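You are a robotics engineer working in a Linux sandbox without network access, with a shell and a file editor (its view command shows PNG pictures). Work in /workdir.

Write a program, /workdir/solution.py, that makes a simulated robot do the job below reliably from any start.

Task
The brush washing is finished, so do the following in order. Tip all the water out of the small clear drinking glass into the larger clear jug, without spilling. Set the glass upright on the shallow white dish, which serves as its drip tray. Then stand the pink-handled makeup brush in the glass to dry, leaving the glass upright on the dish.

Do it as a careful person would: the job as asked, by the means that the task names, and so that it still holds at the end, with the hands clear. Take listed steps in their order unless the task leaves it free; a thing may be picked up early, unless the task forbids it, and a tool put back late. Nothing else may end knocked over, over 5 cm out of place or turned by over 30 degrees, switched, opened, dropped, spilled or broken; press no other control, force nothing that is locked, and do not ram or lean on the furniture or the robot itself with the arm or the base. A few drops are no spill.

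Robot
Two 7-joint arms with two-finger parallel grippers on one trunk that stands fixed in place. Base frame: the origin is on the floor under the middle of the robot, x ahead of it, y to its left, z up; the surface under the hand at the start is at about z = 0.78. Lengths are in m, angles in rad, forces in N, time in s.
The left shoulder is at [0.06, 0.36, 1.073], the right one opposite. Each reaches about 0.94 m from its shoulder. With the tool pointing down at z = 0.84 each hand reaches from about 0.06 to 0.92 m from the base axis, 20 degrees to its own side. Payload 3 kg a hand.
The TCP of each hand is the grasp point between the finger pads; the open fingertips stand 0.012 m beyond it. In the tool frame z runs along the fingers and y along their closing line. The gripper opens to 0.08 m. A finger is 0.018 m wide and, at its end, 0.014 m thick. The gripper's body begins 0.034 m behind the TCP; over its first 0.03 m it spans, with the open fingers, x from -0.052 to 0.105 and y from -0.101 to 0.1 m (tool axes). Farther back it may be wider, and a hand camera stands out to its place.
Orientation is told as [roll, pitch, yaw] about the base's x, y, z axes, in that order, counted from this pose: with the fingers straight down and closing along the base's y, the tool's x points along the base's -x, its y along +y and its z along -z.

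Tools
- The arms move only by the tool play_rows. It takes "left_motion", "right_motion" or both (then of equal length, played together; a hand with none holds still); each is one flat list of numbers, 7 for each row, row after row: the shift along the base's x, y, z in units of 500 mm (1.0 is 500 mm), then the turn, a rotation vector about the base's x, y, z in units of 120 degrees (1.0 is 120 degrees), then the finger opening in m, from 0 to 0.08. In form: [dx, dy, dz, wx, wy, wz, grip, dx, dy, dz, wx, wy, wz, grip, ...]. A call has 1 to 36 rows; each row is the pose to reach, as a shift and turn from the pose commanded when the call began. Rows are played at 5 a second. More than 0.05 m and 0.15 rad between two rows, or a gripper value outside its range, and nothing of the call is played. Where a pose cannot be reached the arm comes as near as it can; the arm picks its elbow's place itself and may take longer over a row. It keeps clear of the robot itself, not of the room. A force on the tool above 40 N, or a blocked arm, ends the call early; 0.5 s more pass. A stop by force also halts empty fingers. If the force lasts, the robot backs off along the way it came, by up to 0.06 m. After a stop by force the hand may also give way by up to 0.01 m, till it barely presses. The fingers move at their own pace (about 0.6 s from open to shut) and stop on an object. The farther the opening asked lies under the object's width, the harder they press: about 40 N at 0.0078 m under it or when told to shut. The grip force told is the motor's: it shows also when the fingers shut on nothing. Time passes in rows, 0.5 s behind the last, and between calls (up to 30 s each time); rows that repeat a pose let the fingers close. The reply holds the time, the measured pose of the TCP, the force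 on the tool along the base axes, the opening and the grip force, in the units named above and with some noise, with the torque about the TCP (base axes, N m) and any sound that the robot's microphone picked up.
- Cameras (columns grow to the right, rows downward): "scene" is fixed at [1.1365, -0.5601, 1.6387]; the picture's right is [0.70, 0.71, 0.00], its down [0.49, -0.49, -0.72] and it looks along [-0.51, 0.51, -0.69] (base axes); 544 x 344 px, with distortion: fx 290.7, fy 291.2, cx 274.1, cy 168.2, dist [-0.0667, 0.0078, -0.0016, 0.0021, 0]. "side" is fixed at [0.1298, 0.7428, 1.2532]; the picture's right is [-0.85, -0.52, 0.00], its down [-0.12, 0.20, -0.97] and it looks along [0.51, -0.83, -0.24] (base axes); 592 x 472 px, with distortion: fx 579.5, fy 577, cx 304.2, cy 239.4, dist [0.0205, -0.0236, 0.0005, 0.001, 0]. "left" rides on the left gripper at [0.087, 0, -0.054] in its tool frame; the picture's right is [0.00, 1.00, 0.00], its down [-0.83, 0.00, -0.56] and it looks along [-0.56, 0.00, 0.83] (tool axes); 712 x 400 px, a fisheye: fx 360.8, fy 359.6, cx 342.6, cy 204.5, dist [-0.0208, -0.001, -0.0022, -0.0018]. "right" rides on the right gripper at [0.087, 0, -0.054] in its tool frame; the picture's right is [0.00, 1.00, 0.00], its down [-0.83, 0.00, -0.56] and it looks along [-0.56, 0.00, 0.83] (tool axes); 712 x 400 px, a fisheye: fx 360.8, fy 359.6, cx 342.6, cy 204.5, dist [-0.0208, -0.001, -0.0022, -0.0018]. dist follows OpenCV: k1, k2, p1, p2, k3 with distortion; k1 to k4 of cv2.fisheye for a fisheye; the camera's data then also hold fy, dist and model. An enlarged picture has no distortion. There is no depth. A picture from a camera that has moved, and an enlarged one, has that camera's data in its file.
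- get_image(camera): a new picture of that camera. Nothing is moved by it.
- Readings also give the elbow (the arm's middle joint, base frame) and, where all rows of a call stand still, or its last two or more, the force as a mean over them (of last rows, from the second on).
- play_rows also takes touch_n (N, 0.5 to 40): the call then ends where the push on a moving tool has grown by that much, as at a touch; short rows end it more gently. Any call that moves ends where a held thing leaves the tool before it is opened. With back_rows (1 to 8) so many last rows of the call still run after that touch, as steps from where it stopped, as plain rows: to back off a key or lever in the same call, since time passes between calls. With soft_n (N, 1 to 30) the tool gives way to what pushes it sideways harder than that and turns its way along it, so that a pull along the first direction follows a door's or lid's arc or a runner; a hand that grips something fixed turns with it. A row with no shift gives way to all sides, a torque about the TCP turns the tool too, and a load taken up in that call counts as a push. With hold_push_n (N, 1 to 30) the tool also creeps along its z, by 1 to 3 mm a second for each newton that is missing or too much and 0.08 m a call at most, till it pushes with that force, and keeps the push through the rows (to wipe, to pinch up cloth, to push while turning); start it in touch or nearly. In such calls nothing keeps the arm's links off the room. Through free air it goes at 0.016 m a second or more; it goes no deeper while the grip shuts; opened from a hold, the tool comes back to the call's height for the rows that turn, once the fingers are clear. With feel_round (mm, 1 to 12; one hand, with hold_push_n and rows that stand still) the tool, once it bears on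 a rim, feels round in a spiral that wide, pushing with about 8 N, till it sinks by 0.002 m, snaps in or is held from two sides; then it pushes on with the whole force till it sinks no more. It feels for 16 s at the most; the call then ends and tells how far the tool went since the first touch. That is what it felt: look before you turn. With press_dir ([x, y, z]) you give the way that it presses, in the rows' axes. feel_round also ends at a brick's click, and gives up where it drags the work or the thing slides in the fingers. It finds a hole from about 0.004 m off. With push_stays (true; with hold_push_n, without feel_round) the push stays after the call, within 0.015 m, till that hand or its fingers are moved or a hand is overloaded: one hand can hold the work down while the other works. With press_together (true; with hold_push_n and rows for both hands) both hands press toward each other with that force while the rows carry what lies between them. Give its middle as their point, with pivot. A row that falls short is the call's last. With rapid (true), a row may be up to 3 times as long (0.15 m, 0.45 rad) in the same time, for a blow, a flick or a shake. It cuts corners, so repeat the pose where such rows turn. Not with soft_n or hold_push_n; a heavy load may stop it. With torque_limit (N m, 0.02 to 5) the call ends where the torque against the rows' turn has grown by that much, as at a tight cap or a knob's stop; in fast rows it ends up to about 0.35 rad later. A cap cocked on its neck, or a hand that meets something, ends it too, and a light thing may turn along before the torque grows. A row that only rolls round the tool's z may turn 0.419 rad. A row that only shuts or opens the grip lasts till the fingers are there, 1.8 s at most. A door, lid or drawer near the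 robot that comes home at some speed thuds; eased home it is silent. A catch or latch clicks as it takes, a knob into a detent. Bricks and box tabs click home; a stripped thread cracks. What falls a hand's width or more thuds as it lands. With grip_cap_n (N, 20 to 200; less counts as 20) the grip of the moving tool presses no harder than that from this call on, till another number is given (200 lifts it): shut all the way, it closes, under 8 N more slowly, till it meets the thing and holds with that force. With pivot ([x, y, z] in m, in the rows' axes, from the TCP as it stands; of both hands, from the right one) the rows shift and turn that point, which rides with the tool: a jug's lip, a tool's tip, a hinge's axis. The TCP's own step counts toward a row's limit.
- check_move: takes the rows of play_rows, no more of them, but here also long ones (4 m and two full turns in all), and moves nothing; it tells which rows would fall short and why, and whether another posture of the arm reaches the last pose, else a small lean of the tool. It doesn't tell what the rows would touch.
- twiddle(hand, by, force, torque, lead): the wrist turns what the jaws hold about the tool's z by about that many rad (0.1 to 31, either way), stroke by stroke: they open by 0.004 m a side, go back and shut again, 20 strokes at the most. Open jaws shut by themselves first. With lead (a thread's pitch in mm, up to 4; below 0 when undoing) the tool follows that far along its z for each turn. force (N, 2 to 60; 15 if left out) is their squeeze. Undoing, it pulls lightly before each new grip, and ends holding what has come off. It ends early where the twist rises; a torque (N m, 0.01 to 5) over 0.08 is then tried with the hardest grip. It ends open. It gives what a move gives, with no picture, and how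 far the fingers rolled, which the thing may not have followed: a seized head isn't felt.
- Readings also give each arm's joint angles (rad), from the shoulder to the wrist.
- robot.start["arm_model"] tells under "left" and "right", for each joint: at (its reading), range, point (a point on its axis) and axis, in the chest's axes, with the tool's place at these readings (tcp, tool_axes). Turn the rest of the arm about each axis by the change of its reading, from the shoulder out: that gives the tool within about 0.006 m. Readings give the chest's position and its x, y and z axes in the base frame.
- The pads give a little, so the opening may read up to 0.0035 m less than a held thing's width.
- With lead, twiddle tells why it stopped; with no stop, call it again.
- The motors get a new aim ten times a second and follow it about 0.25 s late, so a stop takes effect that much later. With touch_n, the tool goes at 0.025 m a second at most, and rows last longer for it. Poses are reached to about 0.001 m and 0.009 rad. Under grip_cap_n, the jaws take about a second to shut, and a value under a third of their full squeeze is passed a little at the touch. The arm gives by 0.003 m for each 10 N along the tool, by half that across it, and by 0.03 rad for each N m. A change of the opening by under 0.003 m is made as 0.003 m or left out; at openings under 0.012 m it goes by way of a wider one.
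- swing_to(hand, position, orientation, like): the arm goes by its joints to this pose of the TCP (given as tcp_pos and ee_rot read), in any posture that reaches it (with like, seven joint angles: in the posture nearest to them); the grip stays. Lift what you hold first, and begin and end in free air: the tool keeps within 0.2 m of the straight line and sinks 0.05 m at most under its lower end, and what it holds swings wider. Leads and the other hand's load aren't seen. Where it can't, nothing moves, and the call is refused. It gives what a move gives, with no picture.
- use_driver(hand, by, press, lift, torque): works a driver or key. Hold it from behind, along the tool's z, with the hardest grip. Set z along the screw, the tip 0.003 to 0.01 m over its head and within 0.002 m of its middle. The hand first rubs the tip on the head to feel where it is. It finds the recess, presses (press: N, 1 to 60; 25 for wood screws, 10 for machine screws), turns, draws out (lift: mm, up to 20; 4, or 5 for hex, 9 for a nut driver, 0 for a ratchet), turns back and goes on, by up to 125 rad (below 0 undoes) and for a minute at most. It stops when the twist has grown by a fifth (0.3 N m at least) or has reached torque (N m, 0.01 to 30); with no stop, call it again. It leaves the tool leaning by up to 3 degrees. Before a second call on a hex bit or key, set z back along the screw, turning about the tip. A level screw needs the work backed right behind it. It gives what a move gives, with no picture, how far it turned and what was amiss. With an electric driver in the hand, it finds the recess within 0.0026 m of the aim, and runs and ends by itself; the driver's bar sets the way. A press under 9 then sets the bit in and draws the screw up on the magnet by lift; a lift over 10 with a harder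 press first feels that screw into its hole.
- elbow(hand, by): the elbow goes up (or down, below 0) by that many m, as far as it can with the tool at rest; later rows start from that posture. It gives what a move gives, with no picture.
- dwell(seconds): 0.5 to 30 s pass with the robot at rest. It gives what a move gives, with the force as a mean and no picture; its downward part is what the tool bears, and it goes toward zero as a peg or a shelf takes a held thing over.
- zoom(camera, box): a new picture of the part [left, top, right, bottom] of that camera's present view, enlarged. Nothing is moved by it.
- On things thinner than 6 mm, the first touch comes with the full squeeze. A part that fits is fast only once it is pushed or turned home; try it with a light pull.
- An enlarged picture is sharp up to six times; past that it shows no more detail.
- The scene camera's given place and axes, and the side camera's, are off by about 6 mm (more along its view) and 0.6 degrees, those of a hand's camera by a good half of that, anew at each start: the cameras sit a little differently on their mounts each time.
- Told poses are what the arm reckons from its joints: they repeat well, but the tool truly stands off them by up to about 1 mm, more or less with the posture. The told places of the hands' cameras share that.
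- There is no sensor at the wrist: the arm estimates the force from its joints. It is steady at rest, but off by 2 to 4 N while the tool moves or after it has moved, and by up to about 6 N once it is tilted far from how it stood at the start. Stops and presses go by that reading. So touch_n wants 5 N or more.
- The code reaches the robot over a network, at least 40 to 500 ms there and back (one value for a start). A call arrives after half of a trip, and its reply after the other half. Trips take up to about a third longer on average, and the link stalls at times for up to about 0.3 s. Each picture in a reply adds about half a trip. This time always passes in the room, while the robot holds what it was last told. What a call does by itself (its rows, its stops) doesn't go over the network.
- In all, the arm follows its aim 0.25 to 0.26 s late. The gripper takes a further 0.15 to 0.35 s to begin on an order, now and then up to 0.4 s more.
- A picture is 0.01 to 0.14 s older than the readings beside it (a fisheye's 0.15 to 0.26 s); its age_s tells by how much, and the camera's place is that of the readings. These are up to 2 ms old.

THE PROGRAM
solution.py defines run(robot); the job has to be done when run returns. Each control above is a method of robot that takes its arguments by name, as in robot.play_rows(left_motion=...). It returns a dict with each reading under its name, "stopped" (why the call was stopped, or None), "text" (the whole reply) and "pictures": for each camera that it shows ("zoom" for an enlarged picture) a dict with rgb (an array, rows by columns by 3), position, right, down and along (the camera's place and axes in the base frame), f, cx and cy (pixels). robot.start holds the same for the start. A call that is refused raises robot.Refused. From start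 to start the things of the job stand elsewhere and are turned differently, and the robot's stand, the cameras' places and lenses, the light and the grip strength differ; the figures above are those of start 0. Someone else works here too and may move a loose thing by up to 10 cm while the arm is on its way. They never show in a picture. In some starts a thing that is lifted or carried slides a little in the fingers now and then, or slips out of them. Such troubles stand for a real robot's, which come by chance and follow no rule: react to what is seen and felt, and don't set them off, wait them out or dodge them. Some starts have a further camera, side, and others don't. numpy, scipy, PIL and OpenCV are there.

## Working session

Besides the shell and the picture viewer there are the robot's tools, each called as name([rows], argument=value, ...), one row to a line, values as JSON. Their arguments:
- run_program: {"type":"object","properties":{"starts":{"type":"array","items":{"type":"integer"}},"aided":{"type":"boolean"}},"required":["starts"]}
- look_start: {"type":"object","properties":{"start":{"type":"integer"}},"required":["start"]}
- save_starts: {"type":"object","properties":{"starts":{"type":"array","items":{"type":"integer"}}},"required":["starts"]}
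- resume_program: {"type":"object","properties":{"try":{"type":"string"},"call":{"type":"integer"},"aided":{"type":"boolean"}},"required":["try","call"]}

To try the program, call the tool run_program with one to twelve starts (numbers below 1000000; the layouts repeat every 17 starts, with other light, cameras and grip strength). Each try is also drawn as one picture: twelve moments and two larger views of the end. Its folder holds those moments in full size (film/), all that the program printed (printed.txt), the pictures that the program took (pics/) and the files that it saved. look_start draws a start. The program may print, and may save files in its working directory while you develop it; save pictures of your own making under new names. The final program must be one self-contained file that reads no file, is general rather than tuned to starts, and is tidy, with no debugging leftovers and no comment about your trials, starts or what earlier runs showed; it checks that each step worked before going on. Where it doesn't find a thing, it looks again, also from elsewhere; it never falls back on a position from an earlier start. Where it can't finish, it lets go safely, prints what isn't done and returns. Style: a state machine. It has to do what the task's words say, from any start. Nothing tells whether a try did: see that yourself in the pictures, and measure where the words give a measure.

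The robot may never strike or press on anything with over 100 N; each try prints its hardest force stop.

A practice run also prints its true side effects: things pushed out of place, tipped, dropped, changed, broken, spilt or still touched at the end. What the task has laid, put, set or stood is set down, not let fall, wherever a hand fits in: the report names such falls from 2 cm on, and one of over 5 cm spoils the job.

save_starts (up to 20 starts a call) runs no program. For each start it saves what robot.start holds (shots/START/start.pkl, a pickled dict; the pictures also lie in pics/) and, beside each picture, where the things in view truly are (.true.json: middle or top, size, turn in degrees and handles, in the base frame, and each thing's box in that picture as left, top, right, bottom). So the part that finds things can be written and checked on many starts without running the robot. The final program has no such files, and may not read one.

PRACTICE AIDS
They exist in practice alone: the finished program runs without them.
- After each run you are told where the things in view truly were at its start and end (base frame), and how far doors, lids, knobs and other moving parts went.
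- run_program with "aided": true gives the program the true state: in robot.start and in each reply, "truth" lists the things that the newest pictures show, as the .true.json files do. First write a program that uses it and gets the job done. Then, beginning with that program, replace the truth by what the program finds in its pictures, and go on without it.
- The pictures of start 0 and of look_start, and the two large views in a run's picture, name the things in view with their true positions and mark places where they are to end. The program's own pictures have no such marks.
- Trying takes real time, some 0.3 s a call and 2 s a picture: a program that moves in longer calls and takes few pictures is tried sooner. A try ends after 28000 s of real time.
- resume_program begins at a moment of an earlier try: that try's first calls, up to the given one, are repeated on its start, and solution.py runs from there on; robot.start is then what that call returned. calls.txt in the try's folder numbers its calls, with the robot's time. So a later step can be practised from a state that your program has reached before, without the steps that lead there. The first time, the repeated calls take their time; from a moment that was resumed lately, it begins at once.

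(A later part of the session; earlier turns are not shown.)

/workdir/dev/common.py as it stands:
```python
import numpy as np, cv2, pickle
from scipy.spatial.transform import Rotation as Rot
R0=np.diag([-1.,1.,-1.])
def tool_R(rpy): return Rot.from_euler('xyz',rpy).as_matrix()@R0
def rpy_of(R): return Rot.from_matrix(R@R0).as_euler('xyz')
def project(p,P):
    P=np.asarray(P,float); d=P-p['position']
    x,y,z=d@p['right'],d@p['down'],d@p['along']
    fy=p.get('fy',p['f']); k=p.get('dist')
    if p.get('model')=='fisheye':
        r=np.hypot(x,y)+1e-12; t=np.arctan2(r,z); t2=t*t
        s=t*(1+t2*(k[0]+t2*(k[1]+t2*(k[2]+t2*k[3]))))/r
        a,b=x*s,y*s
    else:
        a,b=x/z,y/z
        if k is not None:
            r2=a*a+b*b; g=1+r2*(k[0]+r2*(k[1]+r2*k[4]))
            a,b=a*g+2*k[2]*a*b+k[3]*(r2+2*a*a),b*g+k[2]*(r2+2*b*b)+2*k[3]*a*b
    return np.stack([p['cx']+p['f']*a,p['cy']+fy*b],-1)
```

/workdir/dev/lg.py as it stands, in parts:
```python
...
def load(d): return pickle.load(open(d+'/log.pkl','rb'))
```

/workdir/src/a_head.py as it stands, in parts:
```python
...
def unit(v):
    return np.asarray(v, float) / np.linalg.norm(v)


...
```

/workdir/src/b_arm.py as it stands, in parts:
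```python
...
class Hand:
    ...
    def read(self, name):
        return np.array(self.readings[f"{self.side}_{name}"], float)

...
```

View /workdir/runs/012_start20/film.png

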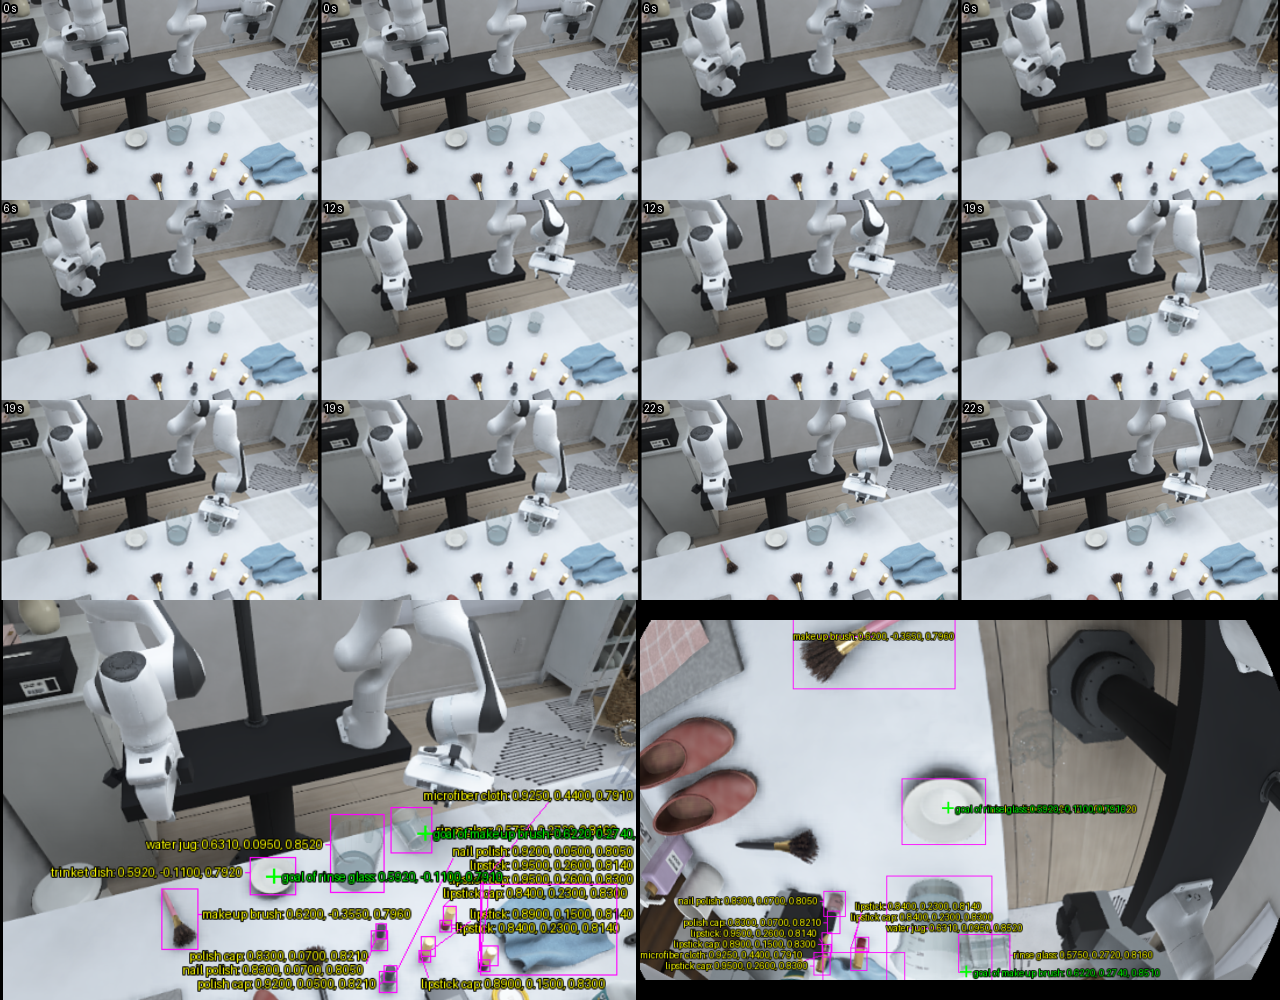

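```bash
cd /workdir; cat > dev/data.py <<'E'
import pickle,glob,os,numpy as np,sys
np.set_printoptions(precision=4,suppress=True,linewidth=200)
sys.path.insert(0,'/workdir/dev')
def logs(pats=('runs/007_start*','runs/012_start*')):
    out={}
    for p in pats:
        for d in sorted(glob.glob('/workdir/'+p)):
            if os.path.exists(d+'/log.pkl'): out[int(d.split('start')[1])]=pickle.load(open(d+'/log.pkl','rb'))
    return dict(sorted(out.items()))
def shots():
    return {int(d.split('/')[-2]):pickle.load(open(d,'rb')) for d in sorted(glob.glob('/workdir/shots/*/start.pkl'))}
E
cat > /tmp/p.py <<'E'
import sys; sys.path.insert(0,'/workdir/dev')
from data import *; import cv2
from common import *
Ls=logs(); print(list(Ls))
ims=[]
for s in (1,4,10,13):
    L=Ls[s]
    ps=[(p,r) for n,c,p,r in L if c=='left' and r['width']>.079]
    m=np.exp(np.mean([np.log(p['rgb']+5.) for p,r in ps[:2]],0))-5
    mx=np.max([p['rgb'] for p,r in ps],0)
    row=[]
    for im in (m,mx):
        for x0 in (140,440):
            row.append(cv2.resize(np.clip(im,0,255).astype(np.uint8)[280:400,x0:x0+110],None,fx=3,fy=3,interpolation=cv2.INTER_CUBIC))
    ims.append(np.hstack(row))
    p=ps[0][0]; print({k:v for k,v in p.items() if k!='rgb'})
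cv2.imwrite('/tmp/a.png',np.vstack(ims)[...,::-1])
E
python3 /tmp/p.py
```

```text
[1, 2, 3, 4, 5, 6, 7, 8, 9, 10, 11, 12, 13, 14, 15, 16, 18, 19, 20, 23, 24]
{'position': array([0.4235, 0.2393, 1.2878]), 'right': array([-0.0028,  1.    ,  0.0003]), 'down': array([0.9114, 0.0024, 0.4116]), 'along': array([ 0.4116,  0.0014, -0.9114]), 'f': 360.8, 'cx': 342.6, 'cy': 204.5, 'fy': 359.6, 'dist': array([-0.0208, -0.001 , -0.0022, -0.0018]), 'model': 'fisheye', 'age_s': 0.179}
{'position': array([0.4237, 0.2396, 1.2861]), 'right': array([0.0026, 1.    , 0.0002]), 'down': array([ 0.9103, -0.0024,  0.4139]), 'along': array([ 0.4139, -0.0009, -0.9103]), 'f': 360.8, 'cx': 342.6, 'cy': 204.5, 'fy': 359.6, 'dist': array([-0.0208, -0.001 , -0.0022, -0.0018]), 'model': 'fisheye', 'age_s': 0.243}
{'position': array([0.4249, 0.2412, 1.2886]), 'right': array([-0.0025,  1.    , -0.0031]), 'down': array([0.9126, 0.0035, 0.409 ]), 'along': array([ 0.409 , -0.0018, -0.9126]), 'f': 360.8, 'cx': 342.6, 'cy': 204.5, 'fy': 359.6, 'dist': array([-0.0208, -0.001 , -0.0022, -0.0018]), 'model': 'fisheye', 'age_s': 0.234}
{'position': array([0.4237, 0.2398, 1.2884]), 'right': array([-0.0019,  1.    , -0.0017]), 'down': array([0.9122, 0.0025, 0.4096]), 'along': array([ 0.4096, -0.0008, -0.9123]), 'f': 360.8, 'cx': 342.6, 'cy': 204.5, 'fy': 359.6, 'dist': array([-0.0208, -0.001 , -0.0022, -0.0018]), 'model': 'fisheye', 'age_s': 0.169}
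```

View /tmp/a.png

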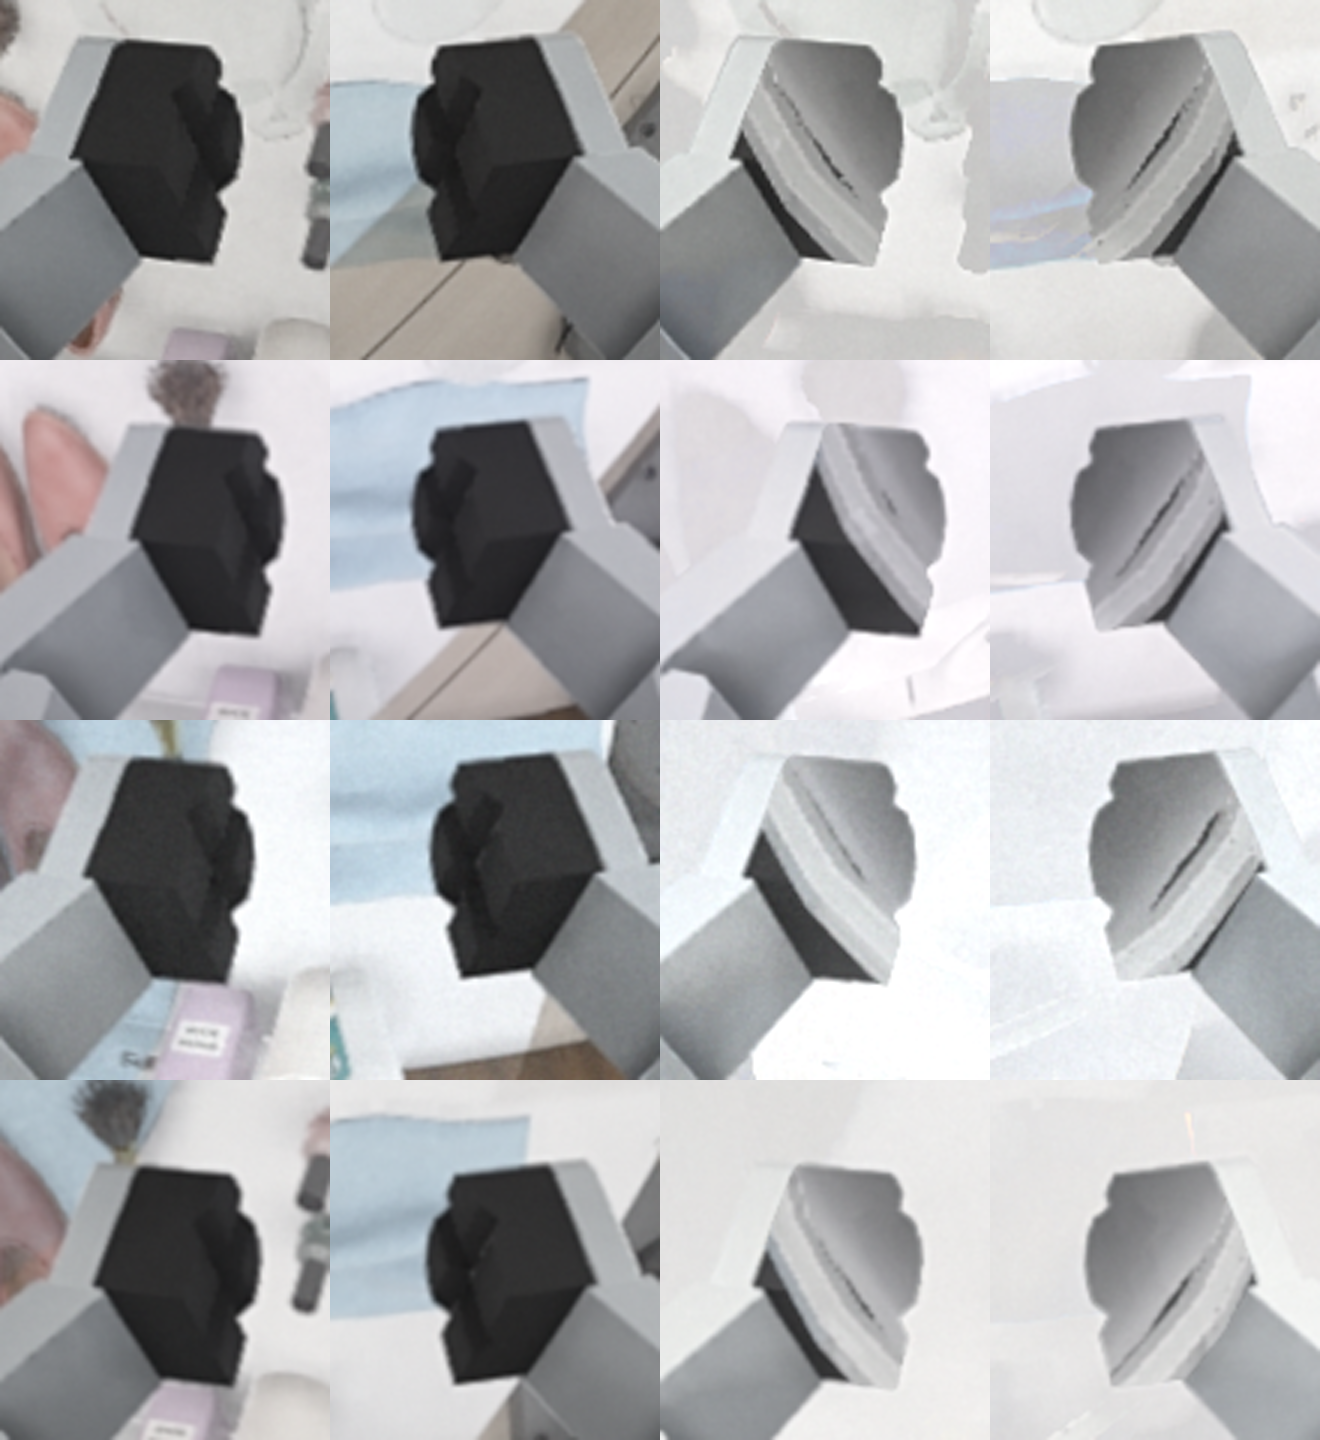

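```bash
cd /workdir; cat > dev/across.py <<'E'
import sys; sys.path.insert(0,'/workdir/dev')
from data import *; import cv2
name=sys.argv[1]; W=int(sys.argv[2]); n=int(sys.argv[3]); box=eval(sys.argv[4]) if len(sys.argv)>4 and sys.argv[4] else (0,0,712,400)
Ls=logs(); sel=eval(sys.argv[5]) if len(sys.argv)>5 else list(Ls)
ims=[]
for s in sel:
    ps=[p for nm,c,p,r in Ls[s] if nm==name]
    if not ps: continue
    im=ps[-1]['rgb'][box[1]:box[3],box[0]:box[2],::-1]; k=W/im.shape[1]
    im=cv2.resize(im,None,fx=k,fy=k,interpolation=cv2.INTER_AREA if k<1 else cv2.INTER_CUBIC); cv2.putText(im,str(s),(4,16),0,.55,(0,0,255),2); ims.append(im)
while len(ims)%n: ims.append(ims[0]*0)
cv2.imwrite('/tmp/a.png',np.vstack([np.hstack(ims[i:i+n]) for i in range(0,len(ims),n)]))
E
python3 dev/across.py surveyL 400 4 "(60,60,560,340)"; cp /tmp/a.png /tmp/b.png; python3 dev/across.py g_hover 220 7 "(230,110,450,330)"
```

```text
(no output)
```

View /tmp/b.png

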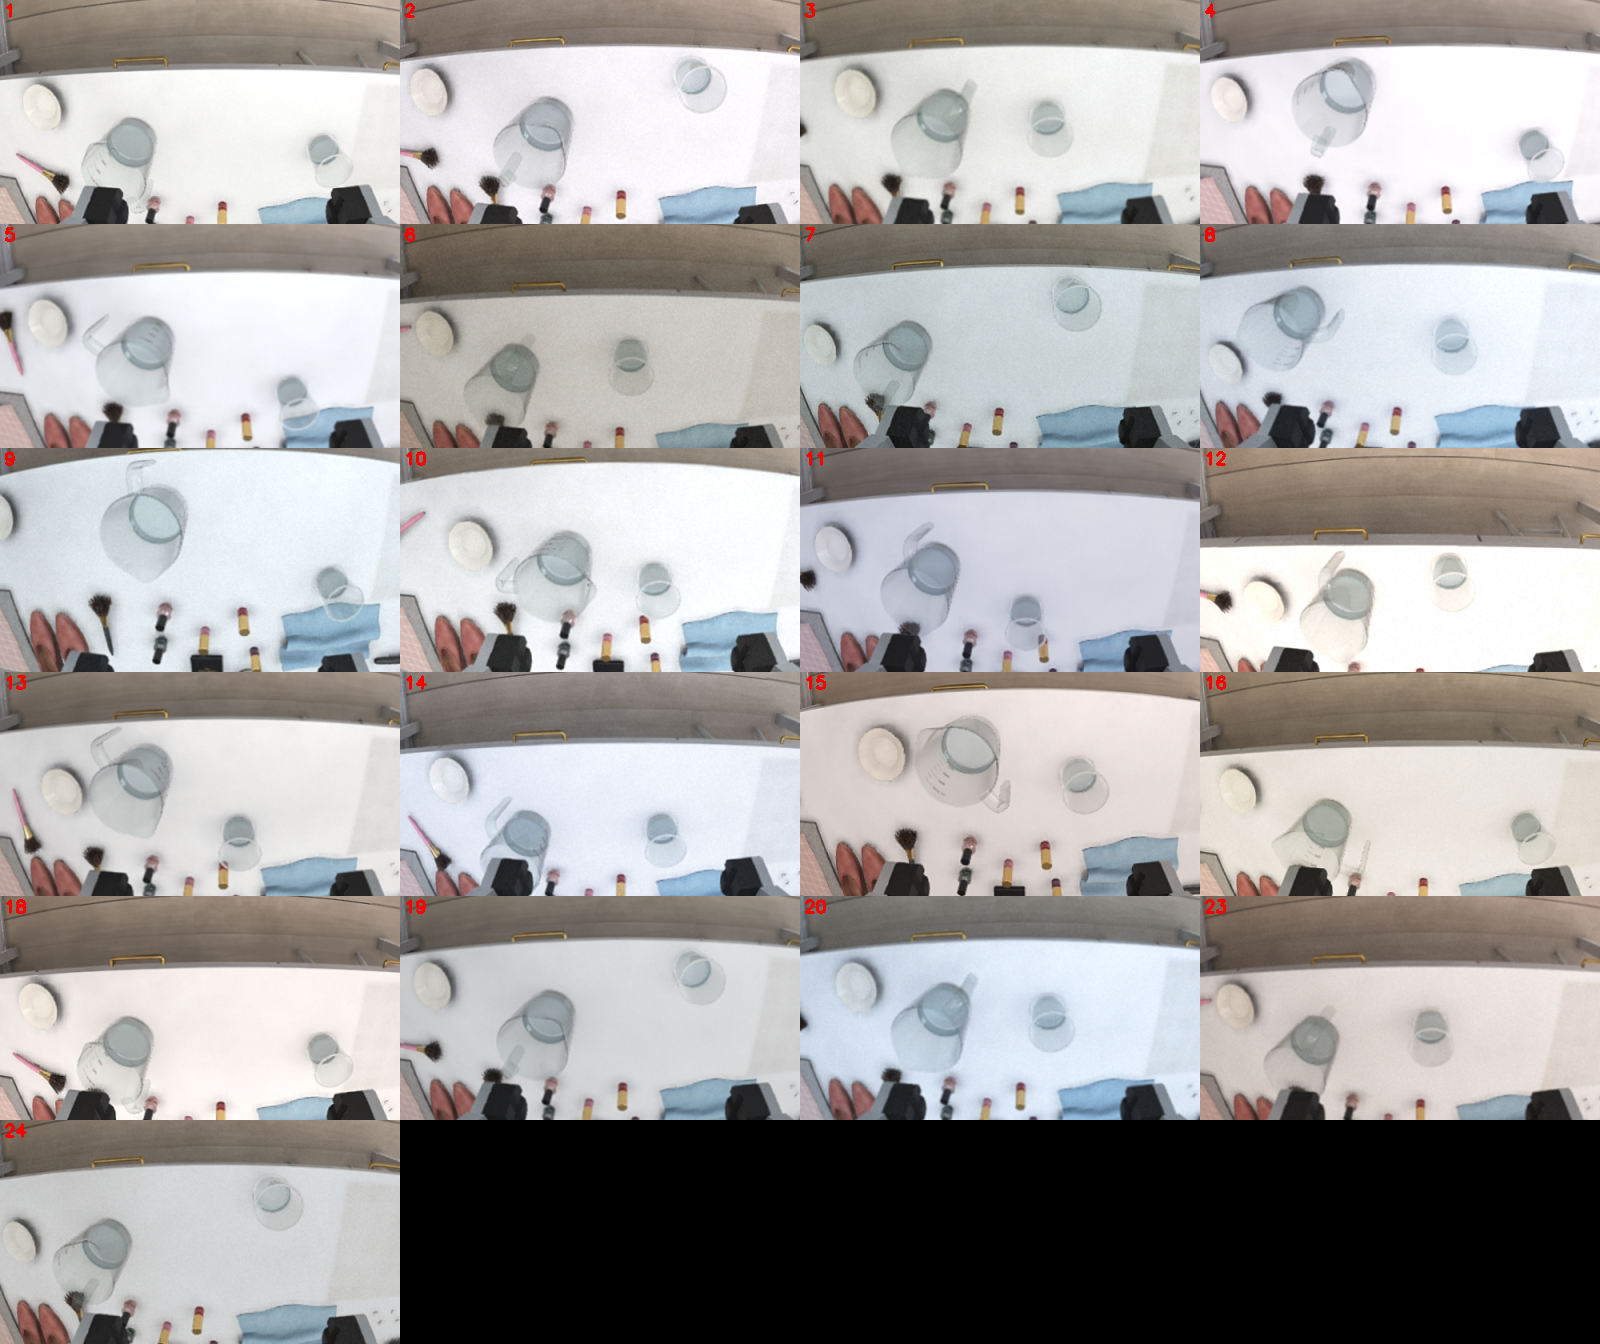

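View /tmp/a.png

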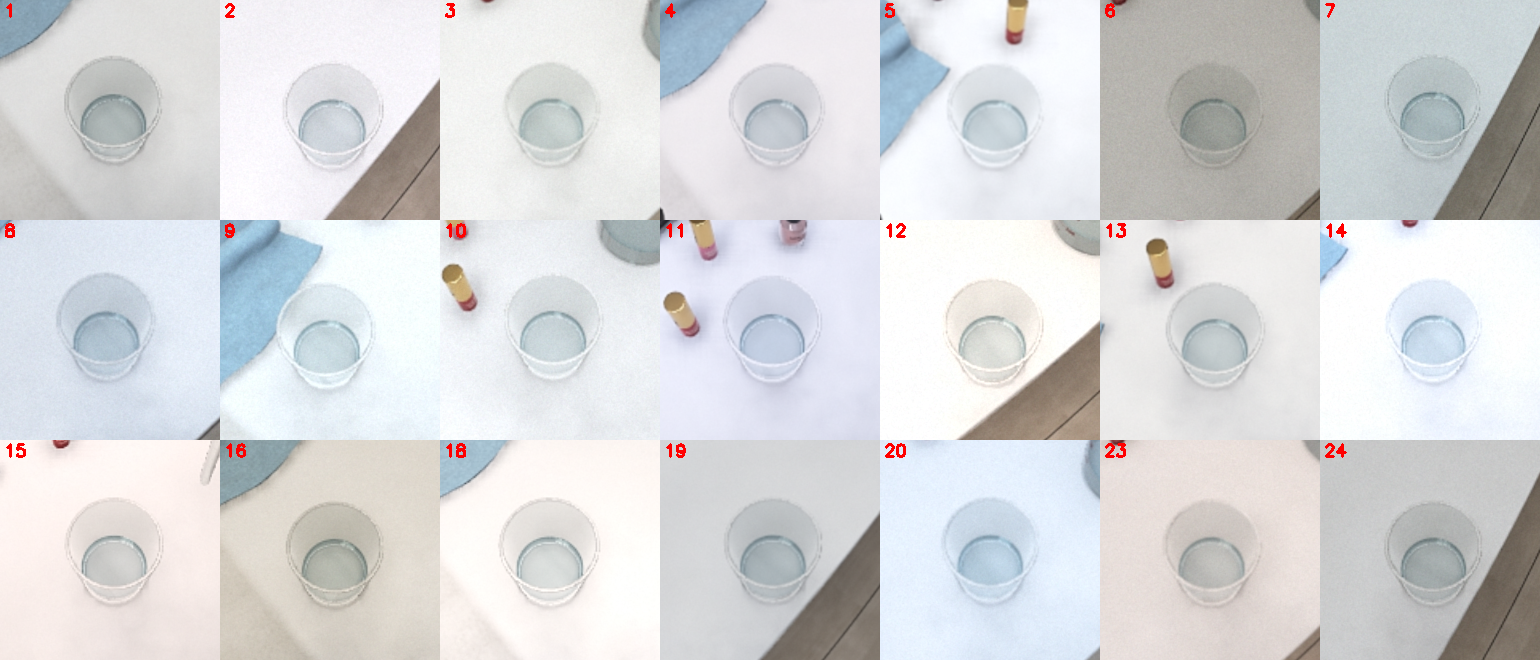

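```bash
cd /workdir; cat > dev/v0.py <<'E'
import sys; sys.path.insert(0,'/workdir/dev')
from data import *
exec(open('/workdir/src/a_head.py').read())
import itertools
class View:
    def __init__(self, picture, shift=np.zeros(3), turn=np.eye(3)):
        self.rgb = picture["rgb"].astype(np.float32)
        self.log = np.log(self.rgb + 12)
        self.position = np.array(picture["position"]) + shift
        self.axes = Rotation.from_matrix(np.column_stack([picture[k] for k in ("right", "down", "along")])).as_matrix()
        self.axes = turn @ self.axes
        self.focus = np.array([picture["f"], picture["fy"]])
        self.centre = np.array([picture["cx"], picture["cy"]])
        self.lens = np.r_[picture["dist"][::-1], 1]
        self.fields = {}
    def project(self, points):
        ray = (points - self.position) @ self.axes
        off = np.hypot(ray[..., 0], ray[..., 1]) + 1e-9
        angle = np.minimum(np.arctan2(off, ray[..., 2]), 1.5)
        return self.centre + self.focus * ray[..., :2] * (angle * np.polyval(self.lens, angle ** 2) / off)[..., None]
    def edges(self, blur):
        if blur not in self.fields:
            smooth = cv2.GaussianBlur(self.log, (0, 0), 0.8)
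            slope = cv2.Sobel(smooth, cv2.CV_32F, 1, 0) + 1j * cv2.Sobel(smooth, cv2.CV_32F, 0, 1)
            slope = np.dstack([slope.mean(2), (slope[..., 0] - slope[..., 2]) * 0.5]) / 8
            power = (np.abs(slope) ** 2).sum(2)
            grain = max(np.percentile(power[self.rgb.max(2) > 20], 25), 1e-6)
            field = (slope ** 2).sum(2) / (power + 12 * grain + 2e-5)
            self.fields[blur] = cv2.GaussianBlur(np.dstack([field.real, field.imag]).astype(np.float32), (0, 0), blur)
        return self.fields[blur]
    def support(self, points, tangents, blur):
        pixels = self.project(points)
        along = self.project(points + 0.0005 * tangents) - pixels
        twice = 2 * np.arctan2(along[..., 1], along[..., 0])
        field = sample(self.edges(blur), pixels)
        return -field[..., 0] * np.cos(twice) - field[..., 1] * np.sin(twice)
def sample(image, pixels):
    where = [pixels[..., 1], pixels[..., 0]]
    if image.ndim == 2: return ndimage.map_coordinates(image, where, order=1)
    return np.stack([ndimage.map_coordinates(image[..., k], where, order=1) for k in range(image.shape[2])], -1)
def climb(score, start, reach, step, finest):
    best = np.array(start, float); step=np.ones(len(best))*step
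    grid = np.array(list(itertools.product(*[np.arange(-n, n + 1) for n in np.round(reach / step)])))
    near = np.array(list(itertools.product((0, -1, 1), repeat=len(best))))
    for _ in range(60):
        values = score(best + grid * step)
        k = int(np.argmax(values))
        best, value = best + grid[k] * step, values[k]
        if grid is not near or not k:
            step = step / 2
        grid = near
        if step[0] < finest: break
    return best, float(value)
E
cat > /tmp/p.py <<'E'
exec(open('/workdir/dev/v0.py').read())
from common import tool_R
S=shots(); Ls=logs()
items=[]
for s,st in S.items():
    for side in ('left','right'):
        p=st['pictures'][side]; items.append((s,side,View(p),(np.array(st[side+'_tcp_pos']),tool_R(st[side+'_ee_rot'])),st[side+'_grip_width']))
def outline(m):
    a,yi,yo,zt,zb=m
    c=np.array([[a,yi+.001,zt],[a,yo,zt],[a,yo,zb],[-a,yo,zb],[-a,yi,zb],[-a,yi,zb+.005]])
    sh=np.linspace(.15,.85,8)[:,None,None]
    P=(c[:-1]+sh*(c[1:]-c[:-1])).reshape(-1,3); T=np.tile([unit(d) for d in np.diff(c,axis=0)],(8,1))
    return np.r_[P,P*[1,-1,1]],np.r_[T,-T*[1,-1,1]]
def score(v,pose,m,blur):
    P,T=outline(m); P=pose[0]+P@pose[1].T; T=T@pose[1].T
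    px=v.project(P); t=v.project(P+1e-4*T)-px; n=t[:,::-1]*[-1,1]/np.linalg.norm(t,axis=1,keepdims=True)
    if blur not in v.fields: v.fields[blur]=cv2.GaussianBlur(np.sqrt(v.rgb.mean(2)),(0,0),blur)
    im=v.fields[blur]
    def f(sh):
        Q=P-(sh[:,:3]@pose[1].T)[:,None]
        if sh.shape[1]>3: Q=Q-sh[:,3,None,None]*np.cross(v.axes[:,2],P-v.position)*20
        q=v.project(Q); d=sample(im,q+n*blur)-sample(im,q-n*blur)
        return np.arctan(d/3).mean(1)
    return f
m=np.array([.009,.041,.048,.011,-.005])
v,pose=items[0][2:4]; 
for sg in (1,-1):
    f=score(v,pose,m,2.5); print(climb(lambda x:sg*f(x),np.zeros(3),.009,.001,1e-4))
for it in range(5):
    sh=[]
    for s,side,v,pose,w in items:
        x,_=climb(score(v,pose,m,2.5),np.zeros(3),.009,.001,5e-4); x,val=climb(score(v,pose,m,1.),np.r_[x,0],0,.0003,3e-5); sh.append(np.r_[x,val])
    sh=np.array(sh); mean=sh[:,:3].mean(0); print(it,m,'mean',sh.mean(0),'std',sh.std(0),'min',sh[:,4].min())
    def tot(z): return -np.mean([score(v,pose,z[:5]/1000,1.)(x[None,:4]+np.r_[z[5:]/1000,0])[0] for (s,side,v,pose,w),x in zip(items[::2],sh[::2])])
    z0=np.r_[m*1000,0,0,0]
    r=optimize.minimize(lambda z:tot(z)+3e-2*((z[5:]+mean*1000)**2).sum(),z0,method='Powell',options=dict(xtol=.02,ftol=1e-4,maxfev=400)); m=r.x[:5]/1000; print(r.x,r.fun)
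E
time python3 /tmp/p.py
```

```text
(array([0.0116, 0.0008, 0.0036]), 0.2660944163799286)
(array([ 0.0049,  0.0004, -0.0023]), 0.7331293821334839)
0 [ 0.009  0.041  0.048  0.011 -0.005] mean [ 0.0059 -0.0006  0.005  -0.      0.2516] std [0.0046 0.0054 0.0041 0.0003 0.0351] min 0.18295344710350037
[19.9175 43.1587 45.9569 11.4517 -4.8524 -6.0153  0.2907 -5.0627] -0.06748668518570372
1 [ 0.0199  0.0432  0.046   0.0115 -0.0049] mean [-0.0024 -0.0009  0.0047  0.      0.3228] std [0.0061 0.0048 0.0033 0.0004 0.0543] min 0.1963026225566864
[19.8015 43.3226 44.2892 11.0798 -9.2503  0.3681  0.0719 -4.6358] -0.146667294931652
2 [ 0.0198  0.0433  0.0443  0.0111 -0.0093] mean [-0.0005 -0.0002 -0.0003 -0.      0.3232] std [0.0073 0.0046 0.0035 0.0005 0.0635] min 0.08497109264135361
[19.8008 43.3213 44.2928 10.9574 -9.25    0.0008  0.0008  0.0001] -0.30681977786700226
3 [ 0.0198  0.0433  0.0443  0.011  -0.0093] mean [-0.0003 -0.0003 -0.0003 -0.      0.3249] std [0.0074 0.0046 0.0036 0.0005 0.0663] min 0.17319455742835999
[19.7996 43.3342 44.2963 10.7486 -9.2499  0.0028  0.0035  0.0004] -0.31483110732811254
4 [ 0.0198  0.0433  0.0443  0.0107 -0.0092] mean [-0.0003 -0.0003 -0.0004 -0.0001  0.3243] std [0.0072 0.0043 0.0036 0.0005 0.0685] min 0.08078615367412567
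[19.7996 43.338  44.3001 10.4538 -9.2494  0.0014  0.0033  0.0005] -0.3179931126393099
real	0m58.779s
user	0m53.442s
sys	0m4.855s
```

```bash
cd /workdir; sed -i 's/\*\[-1,1\]\/np.linalg/*[1,-1]\/np.linalg/' /tmp/p.py; cat >> /tmp/p.py <<'E'
ims=[]
order=np.argsort(sh[:,4])
for k in list(order[:6])+list(order[-2:]):
    s,side,v,pose,w=items[k]; x=sh[k]
    P,T=outline(m); P=pose[0]+P@pose[1].T
    Q=P-pose[1]@x[:3]-x[3]*np.cross(v.axes[:,2],P-v.position)*20
    im=cv2.resize(v.rgb.astype(np.uint8),None,fx=3,fy=3,interpolation=cv2.INTER_CUBIC)
    for q in v.project(Q): cv2.circle(im,(int(q[0]*3+1.5),int(q[1]*3+1.5)),1,(255,0,0),-1)
    ims.append(np.hstack([im[840:1170,420:750],im[840:1170,1320:1650]])); print(s,side,x)
cv2.imwrite('/tmp/a.png',np.vstack([np.hstack(ims[i:i+2]) for i in range(0,8,2)])[...,::-1])
E
time python3 /tmp/p.py
```

```text
(array([ 0.0049,  0.0004, -0.0023]), 0.7331293821334839)
(array([0.0116, 0.0008, 0.0036]), 0.2660944163799286)
0 [ 0.009  0.041  0.048  0.011 -0.005] mean [-0.0006  0.0001  0.0002 -0.0001  0.4436] std [0.0034 0.0022 0.0036 0.0005 0.0357] min 0.32189932465553284
[ 9.2278 41.3272 48.2714 10.8068 -4.9485  0.5546 -0.0278 -0.3137] -0.43459043394175384
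1 [ 0.0092  0.0413  0.0483  0.0108 -0.0049] mean [-0.      0.     -0.0001 -0.0001  0.4491] std [0.0035 0.0021 0.0037 0.0005 0.0382] min 0.32944759726524353
[ 9.2104 41.2689 48.37   10.514  -4.753  -0.0068 -0.0099  0.0467] -0.4475463361663888
2 [ 0.0092  0.0413  0.0484  0.0105 -0.0048] mean [ 0.0002  0.0001 -0.0001 -0.      0.5001] std [0.0034 0.0021 0.0037 0.0003 0.0441] min 0.38772958517074585
[ 9.3151 41.0725 48.5804  9.8788 -4.3787 -0.1397 -0.0485  0.0279] -0.5362550598979202
3 [ 0.0093  0.0411  0.0486  0.0099 -0.0044] mean [-0.0001  0.0001  0.0001 -0.      0.6144] std [0.0033 0.002  0.0037 0.0002 0.0674] min 0.416125625371933
[ 9.4647 40.3506 48.6804  9.5263 -4.3129  0.0561 -0.0048 -0.1141] -0.6141551393478538
4 [ 0.0095  0.0404  0.0487  0.0095 -0.0043] mean [-0.0001  0.0001 -0.     -0.      0.689 ] std [0.0033 0.0021 0.0037 0.0002 0.103 ] min 0.44013485312461853
[ 9.5257 40.2513 48.6985  9.4559 -4.2832  0.009  -0.0109 -0.0095] -0.6287518568744122
13 left [ 0.0021 -0.0026  0.0017 -0.0003  0.4401]
9 left [ 0.0018  0.0047  0.0058 -0.0003  0.4422]
30 left [-0.0008  0.0001 -0.0022 -0.0002  0.4523]
21 left [-0.0058 -0.0005  0.0004 -0.      0.4624]
20 left [ 0.0002  0.0012 -0.0029 -0.0002  0.4758]
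43 left [ 0.0016  0.0009  0.0014 -0.0003  0.4818]
6 right [-0.0036 -0.0018 -0.0009 -0.0001  0.8203]
26 right [-0.0041 -0.0022  0.0056 -0.0001  0.8407]
real	0m54.248s
user	0m49.861s
sys	0m4.223s
```

View /tmp/a.png

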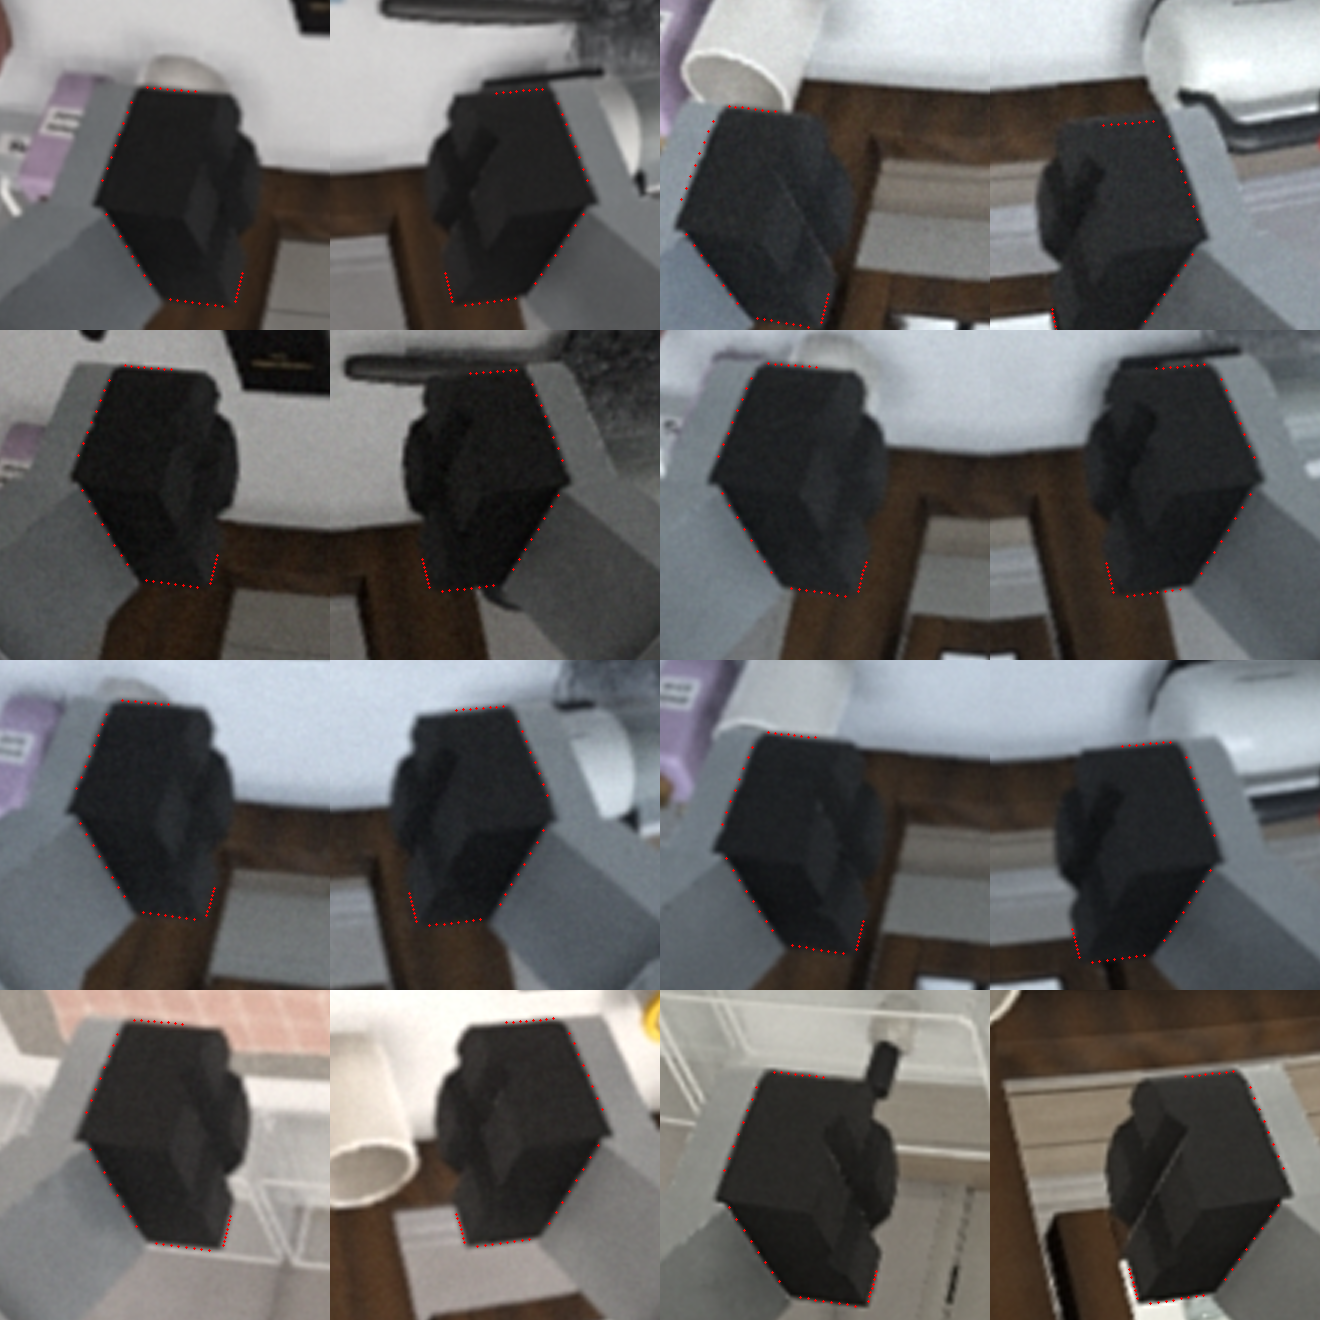

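```bash
cd /workdir; cat > /tmp/p.py <<'E'
exec(open('/workdir/dev/v0.py').read())
from common import tool_R
S=shots(); Ls=logs()
items=[]
for s,st in S.items():
    for side in ('left','right'):
        p=st['pictures'][side]; items.append((s,side,View(p),(np.array(st[side+'_tcp_pos']),tool_R(st[side+'_ee_rot']))))
for s,L in Ls.items():
    for n,c,p,r in L:
        if n in('g_hover','d_watch') and s>16: items.append((s,c,View(p),r['pose']))
# edges as pairs of ends (mm)
E0=np.array([[[9.5,37.5,9.3],[9.5,47,9.5]],[[9.5,48.7,8],[9.5,48.7,-3]],[[7,48.7,-4.3],[-7,48.7,-4.3]],[[-9.5,47.5,-4.3],[-9.5,41.5,-4.3]],[[-9.5,40.2,-3.3],[-9.5,40.2,0]],[[-2.5,38.3,4.5],[2,38,7]]])
free=[2,1,2,2,1,1]
def outline(E):
    E=E/1000; sh=np.linspace(0,1,8)[:,None,None]
    P=(E[:,0]+sh*(E[:,1]-E[:,0])).reshape(-1,3); T=np.tile([unit(d) for d in E[:,1]-E[:,0]],(8,1))
    return np.r_[P,P*[1,-1,1]],np.r_[T,-T*[1,-1,1]]
def score(v,pose,m,blur,each=False):
    P,T=outline(m); P=pose[0]+P@pose[1].T; T=T@pose[1].T
    px=v.project(P); t=v.project(P+1e-4*T)-px; n=t[:,::-1]*[1,-1]/np.linalg.norm(t,axis=1,keepdims=True)
    if blur not in v.fields: v.fields[blur]=cv2.GaussianBlur(np.sqrt(v.rgb.mean(2)),(0,0),blur)
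    im=v.fields[blur]
    def f(sh):
        q=v.project(P-(sh@pose[1].T)[:,None]); d=sample(im,q+n*blur)-sample(im,q-n*blur)
        return np.arctan(d/3).mean(1)
    return f
m=E0.copy()
for it in range(4):
    sh=[]
    for s,side,v,pose in items:
        x,_=climb(score(v,pose,m,3),np.zeros(3),.012,.0015,5e-4); x,val=climb(score(v,pose,m,1.5),x,0,.0006,3e-5); sh.append(np.r_[x,val])
    sh=np.array(sh); print(it,'mean',sh.mean(0),'std',sh.std(0),'min',sh[:,3].min())
    if it==3: break
    def tot(E): return np.mean([score(v,pose,E,1.5)(x[None,:3])[0] for (s,side,v,pose),x in zip(items[::2],sh[::2])])
    for e in range(len(m)):
        for ends in ([0,1],[0],[1]):
            ds=np.arange(-1.5,1.51,.25) if len(ends)==2 else np.arange(-.6,.61,.2); vals=[]
            for d in ds:
                k=m.copy(); k[e,ends,free[e]]+=d; vals.append(tot(k))
            m[e,ends,free[e]]+=ds[np.argmax(vals)]
    mean=sh[:,:3].mean(0)*1000; m-=mean*[1,0,1]
print(np.round(m,1).tolist())
ims=[]
order=np.argsort(sh[:,3])
for k in list(order[:2])+[i for i,x in enumerate(items) if x[:2]==(9,'left')]+list(order[-1:]):
    s,side,v,pose=items[k]; x=sh[k]
    P,T=outline(m); Q=pose[0]+P@pose[1].T-pose[1]@x[:3]
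    im=cv2.resize(v.rgb.astype(np.uint8),None,fx=3,fy=3,interpolation=cv2.INTER_CUBIC)
    for q in v.project(Q): cv2.circle(im,(int(q[0]*3+1.5),int(q[1]*3+1.5)),1,(255,0,0),-1)
    ims.append(np.hstack([im[840:1170,420:750],im[840:1170,1320:1650]])); print(s,side,x)
cv2.imwrite('/tmp/a.png',np.vstack([np.hstack(ims[i:i+2]) for i in range(0,4,2)])[...,::-1])
d={}
for (s,side,v,pose),x in zip(items,sh): d.setdefault((s,side),[]).append(x[:3])
print('repeat',np.array([(v[0]-v[1])*1000 for v in d.values() if len(v)>1]))
E
time python3 /tmp/p.py
```

```text
0 mean [0.     0.0002 0.0001 0.6671] std [0.0032 0.002  0.0037 0.088 ] min 0.43642792105674744
1 mean [-0.      0.0002  0.      0.726 ] std [0.0031 0.002  0.0037 0.1074] min 0.4341336786746979
2 mean [-0.      0.0002 -0.      0.7261] std [0.0031 0.002  0.0037 0.1074] min 0.43371105194091797
3 mean [-0.      0.0002 -0.      0.7268] std [0.0031 0.002  0.0037 0.1075] min 0.43446579575538635
[[[9.5, 37.5, 8.9], [9.5, 47.0, 9.7]], [[9.5, 48.7, 8.0], [9.5, 48.9, -3.0]], [[7.0, 48.7, -4.5], [-7.0, 48.7, -4.3]], [[-9.5, 47.5, -4.5], [-9.5, 41.5, -4.3]], [[-9.5, 40.2, -3.3], [-9.5, 40.2, -0.0]], [[-2.5, 37.3, 4.5], [2.0, 36.8, 7.0]]]
9 left [0.0017 0.0049 0.0058 0.4345]
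21 left [-0.0059 -0.0005  0.0001  0.4349]
9 left [0.0017 0.0049 0.0058 0.4345]
18 left [-0.0051  0.0021  0.0062  0.9399]
repeat [[-0.5625  0.075  -0.1875]
 [ 0.3     1.2375 -0.6375]
 [ 0.15    0.1125  0.15  ]
 [ 1.05    0.1125 -0.3375]
 [ 0.1125  0.15   -0.2625]
 [ 0.075   0.525   0.5625]
 [-0.1125  0.0375 -0.075 ]
 [ 1.0875 -0.225  -0.15  ]
 [ 0.525   0.75    0.975 ]
 [ 0.075   0.7875 -0.0375]]
real	0m34.773s
user	0m31.156s
sys	0m3.586s
```

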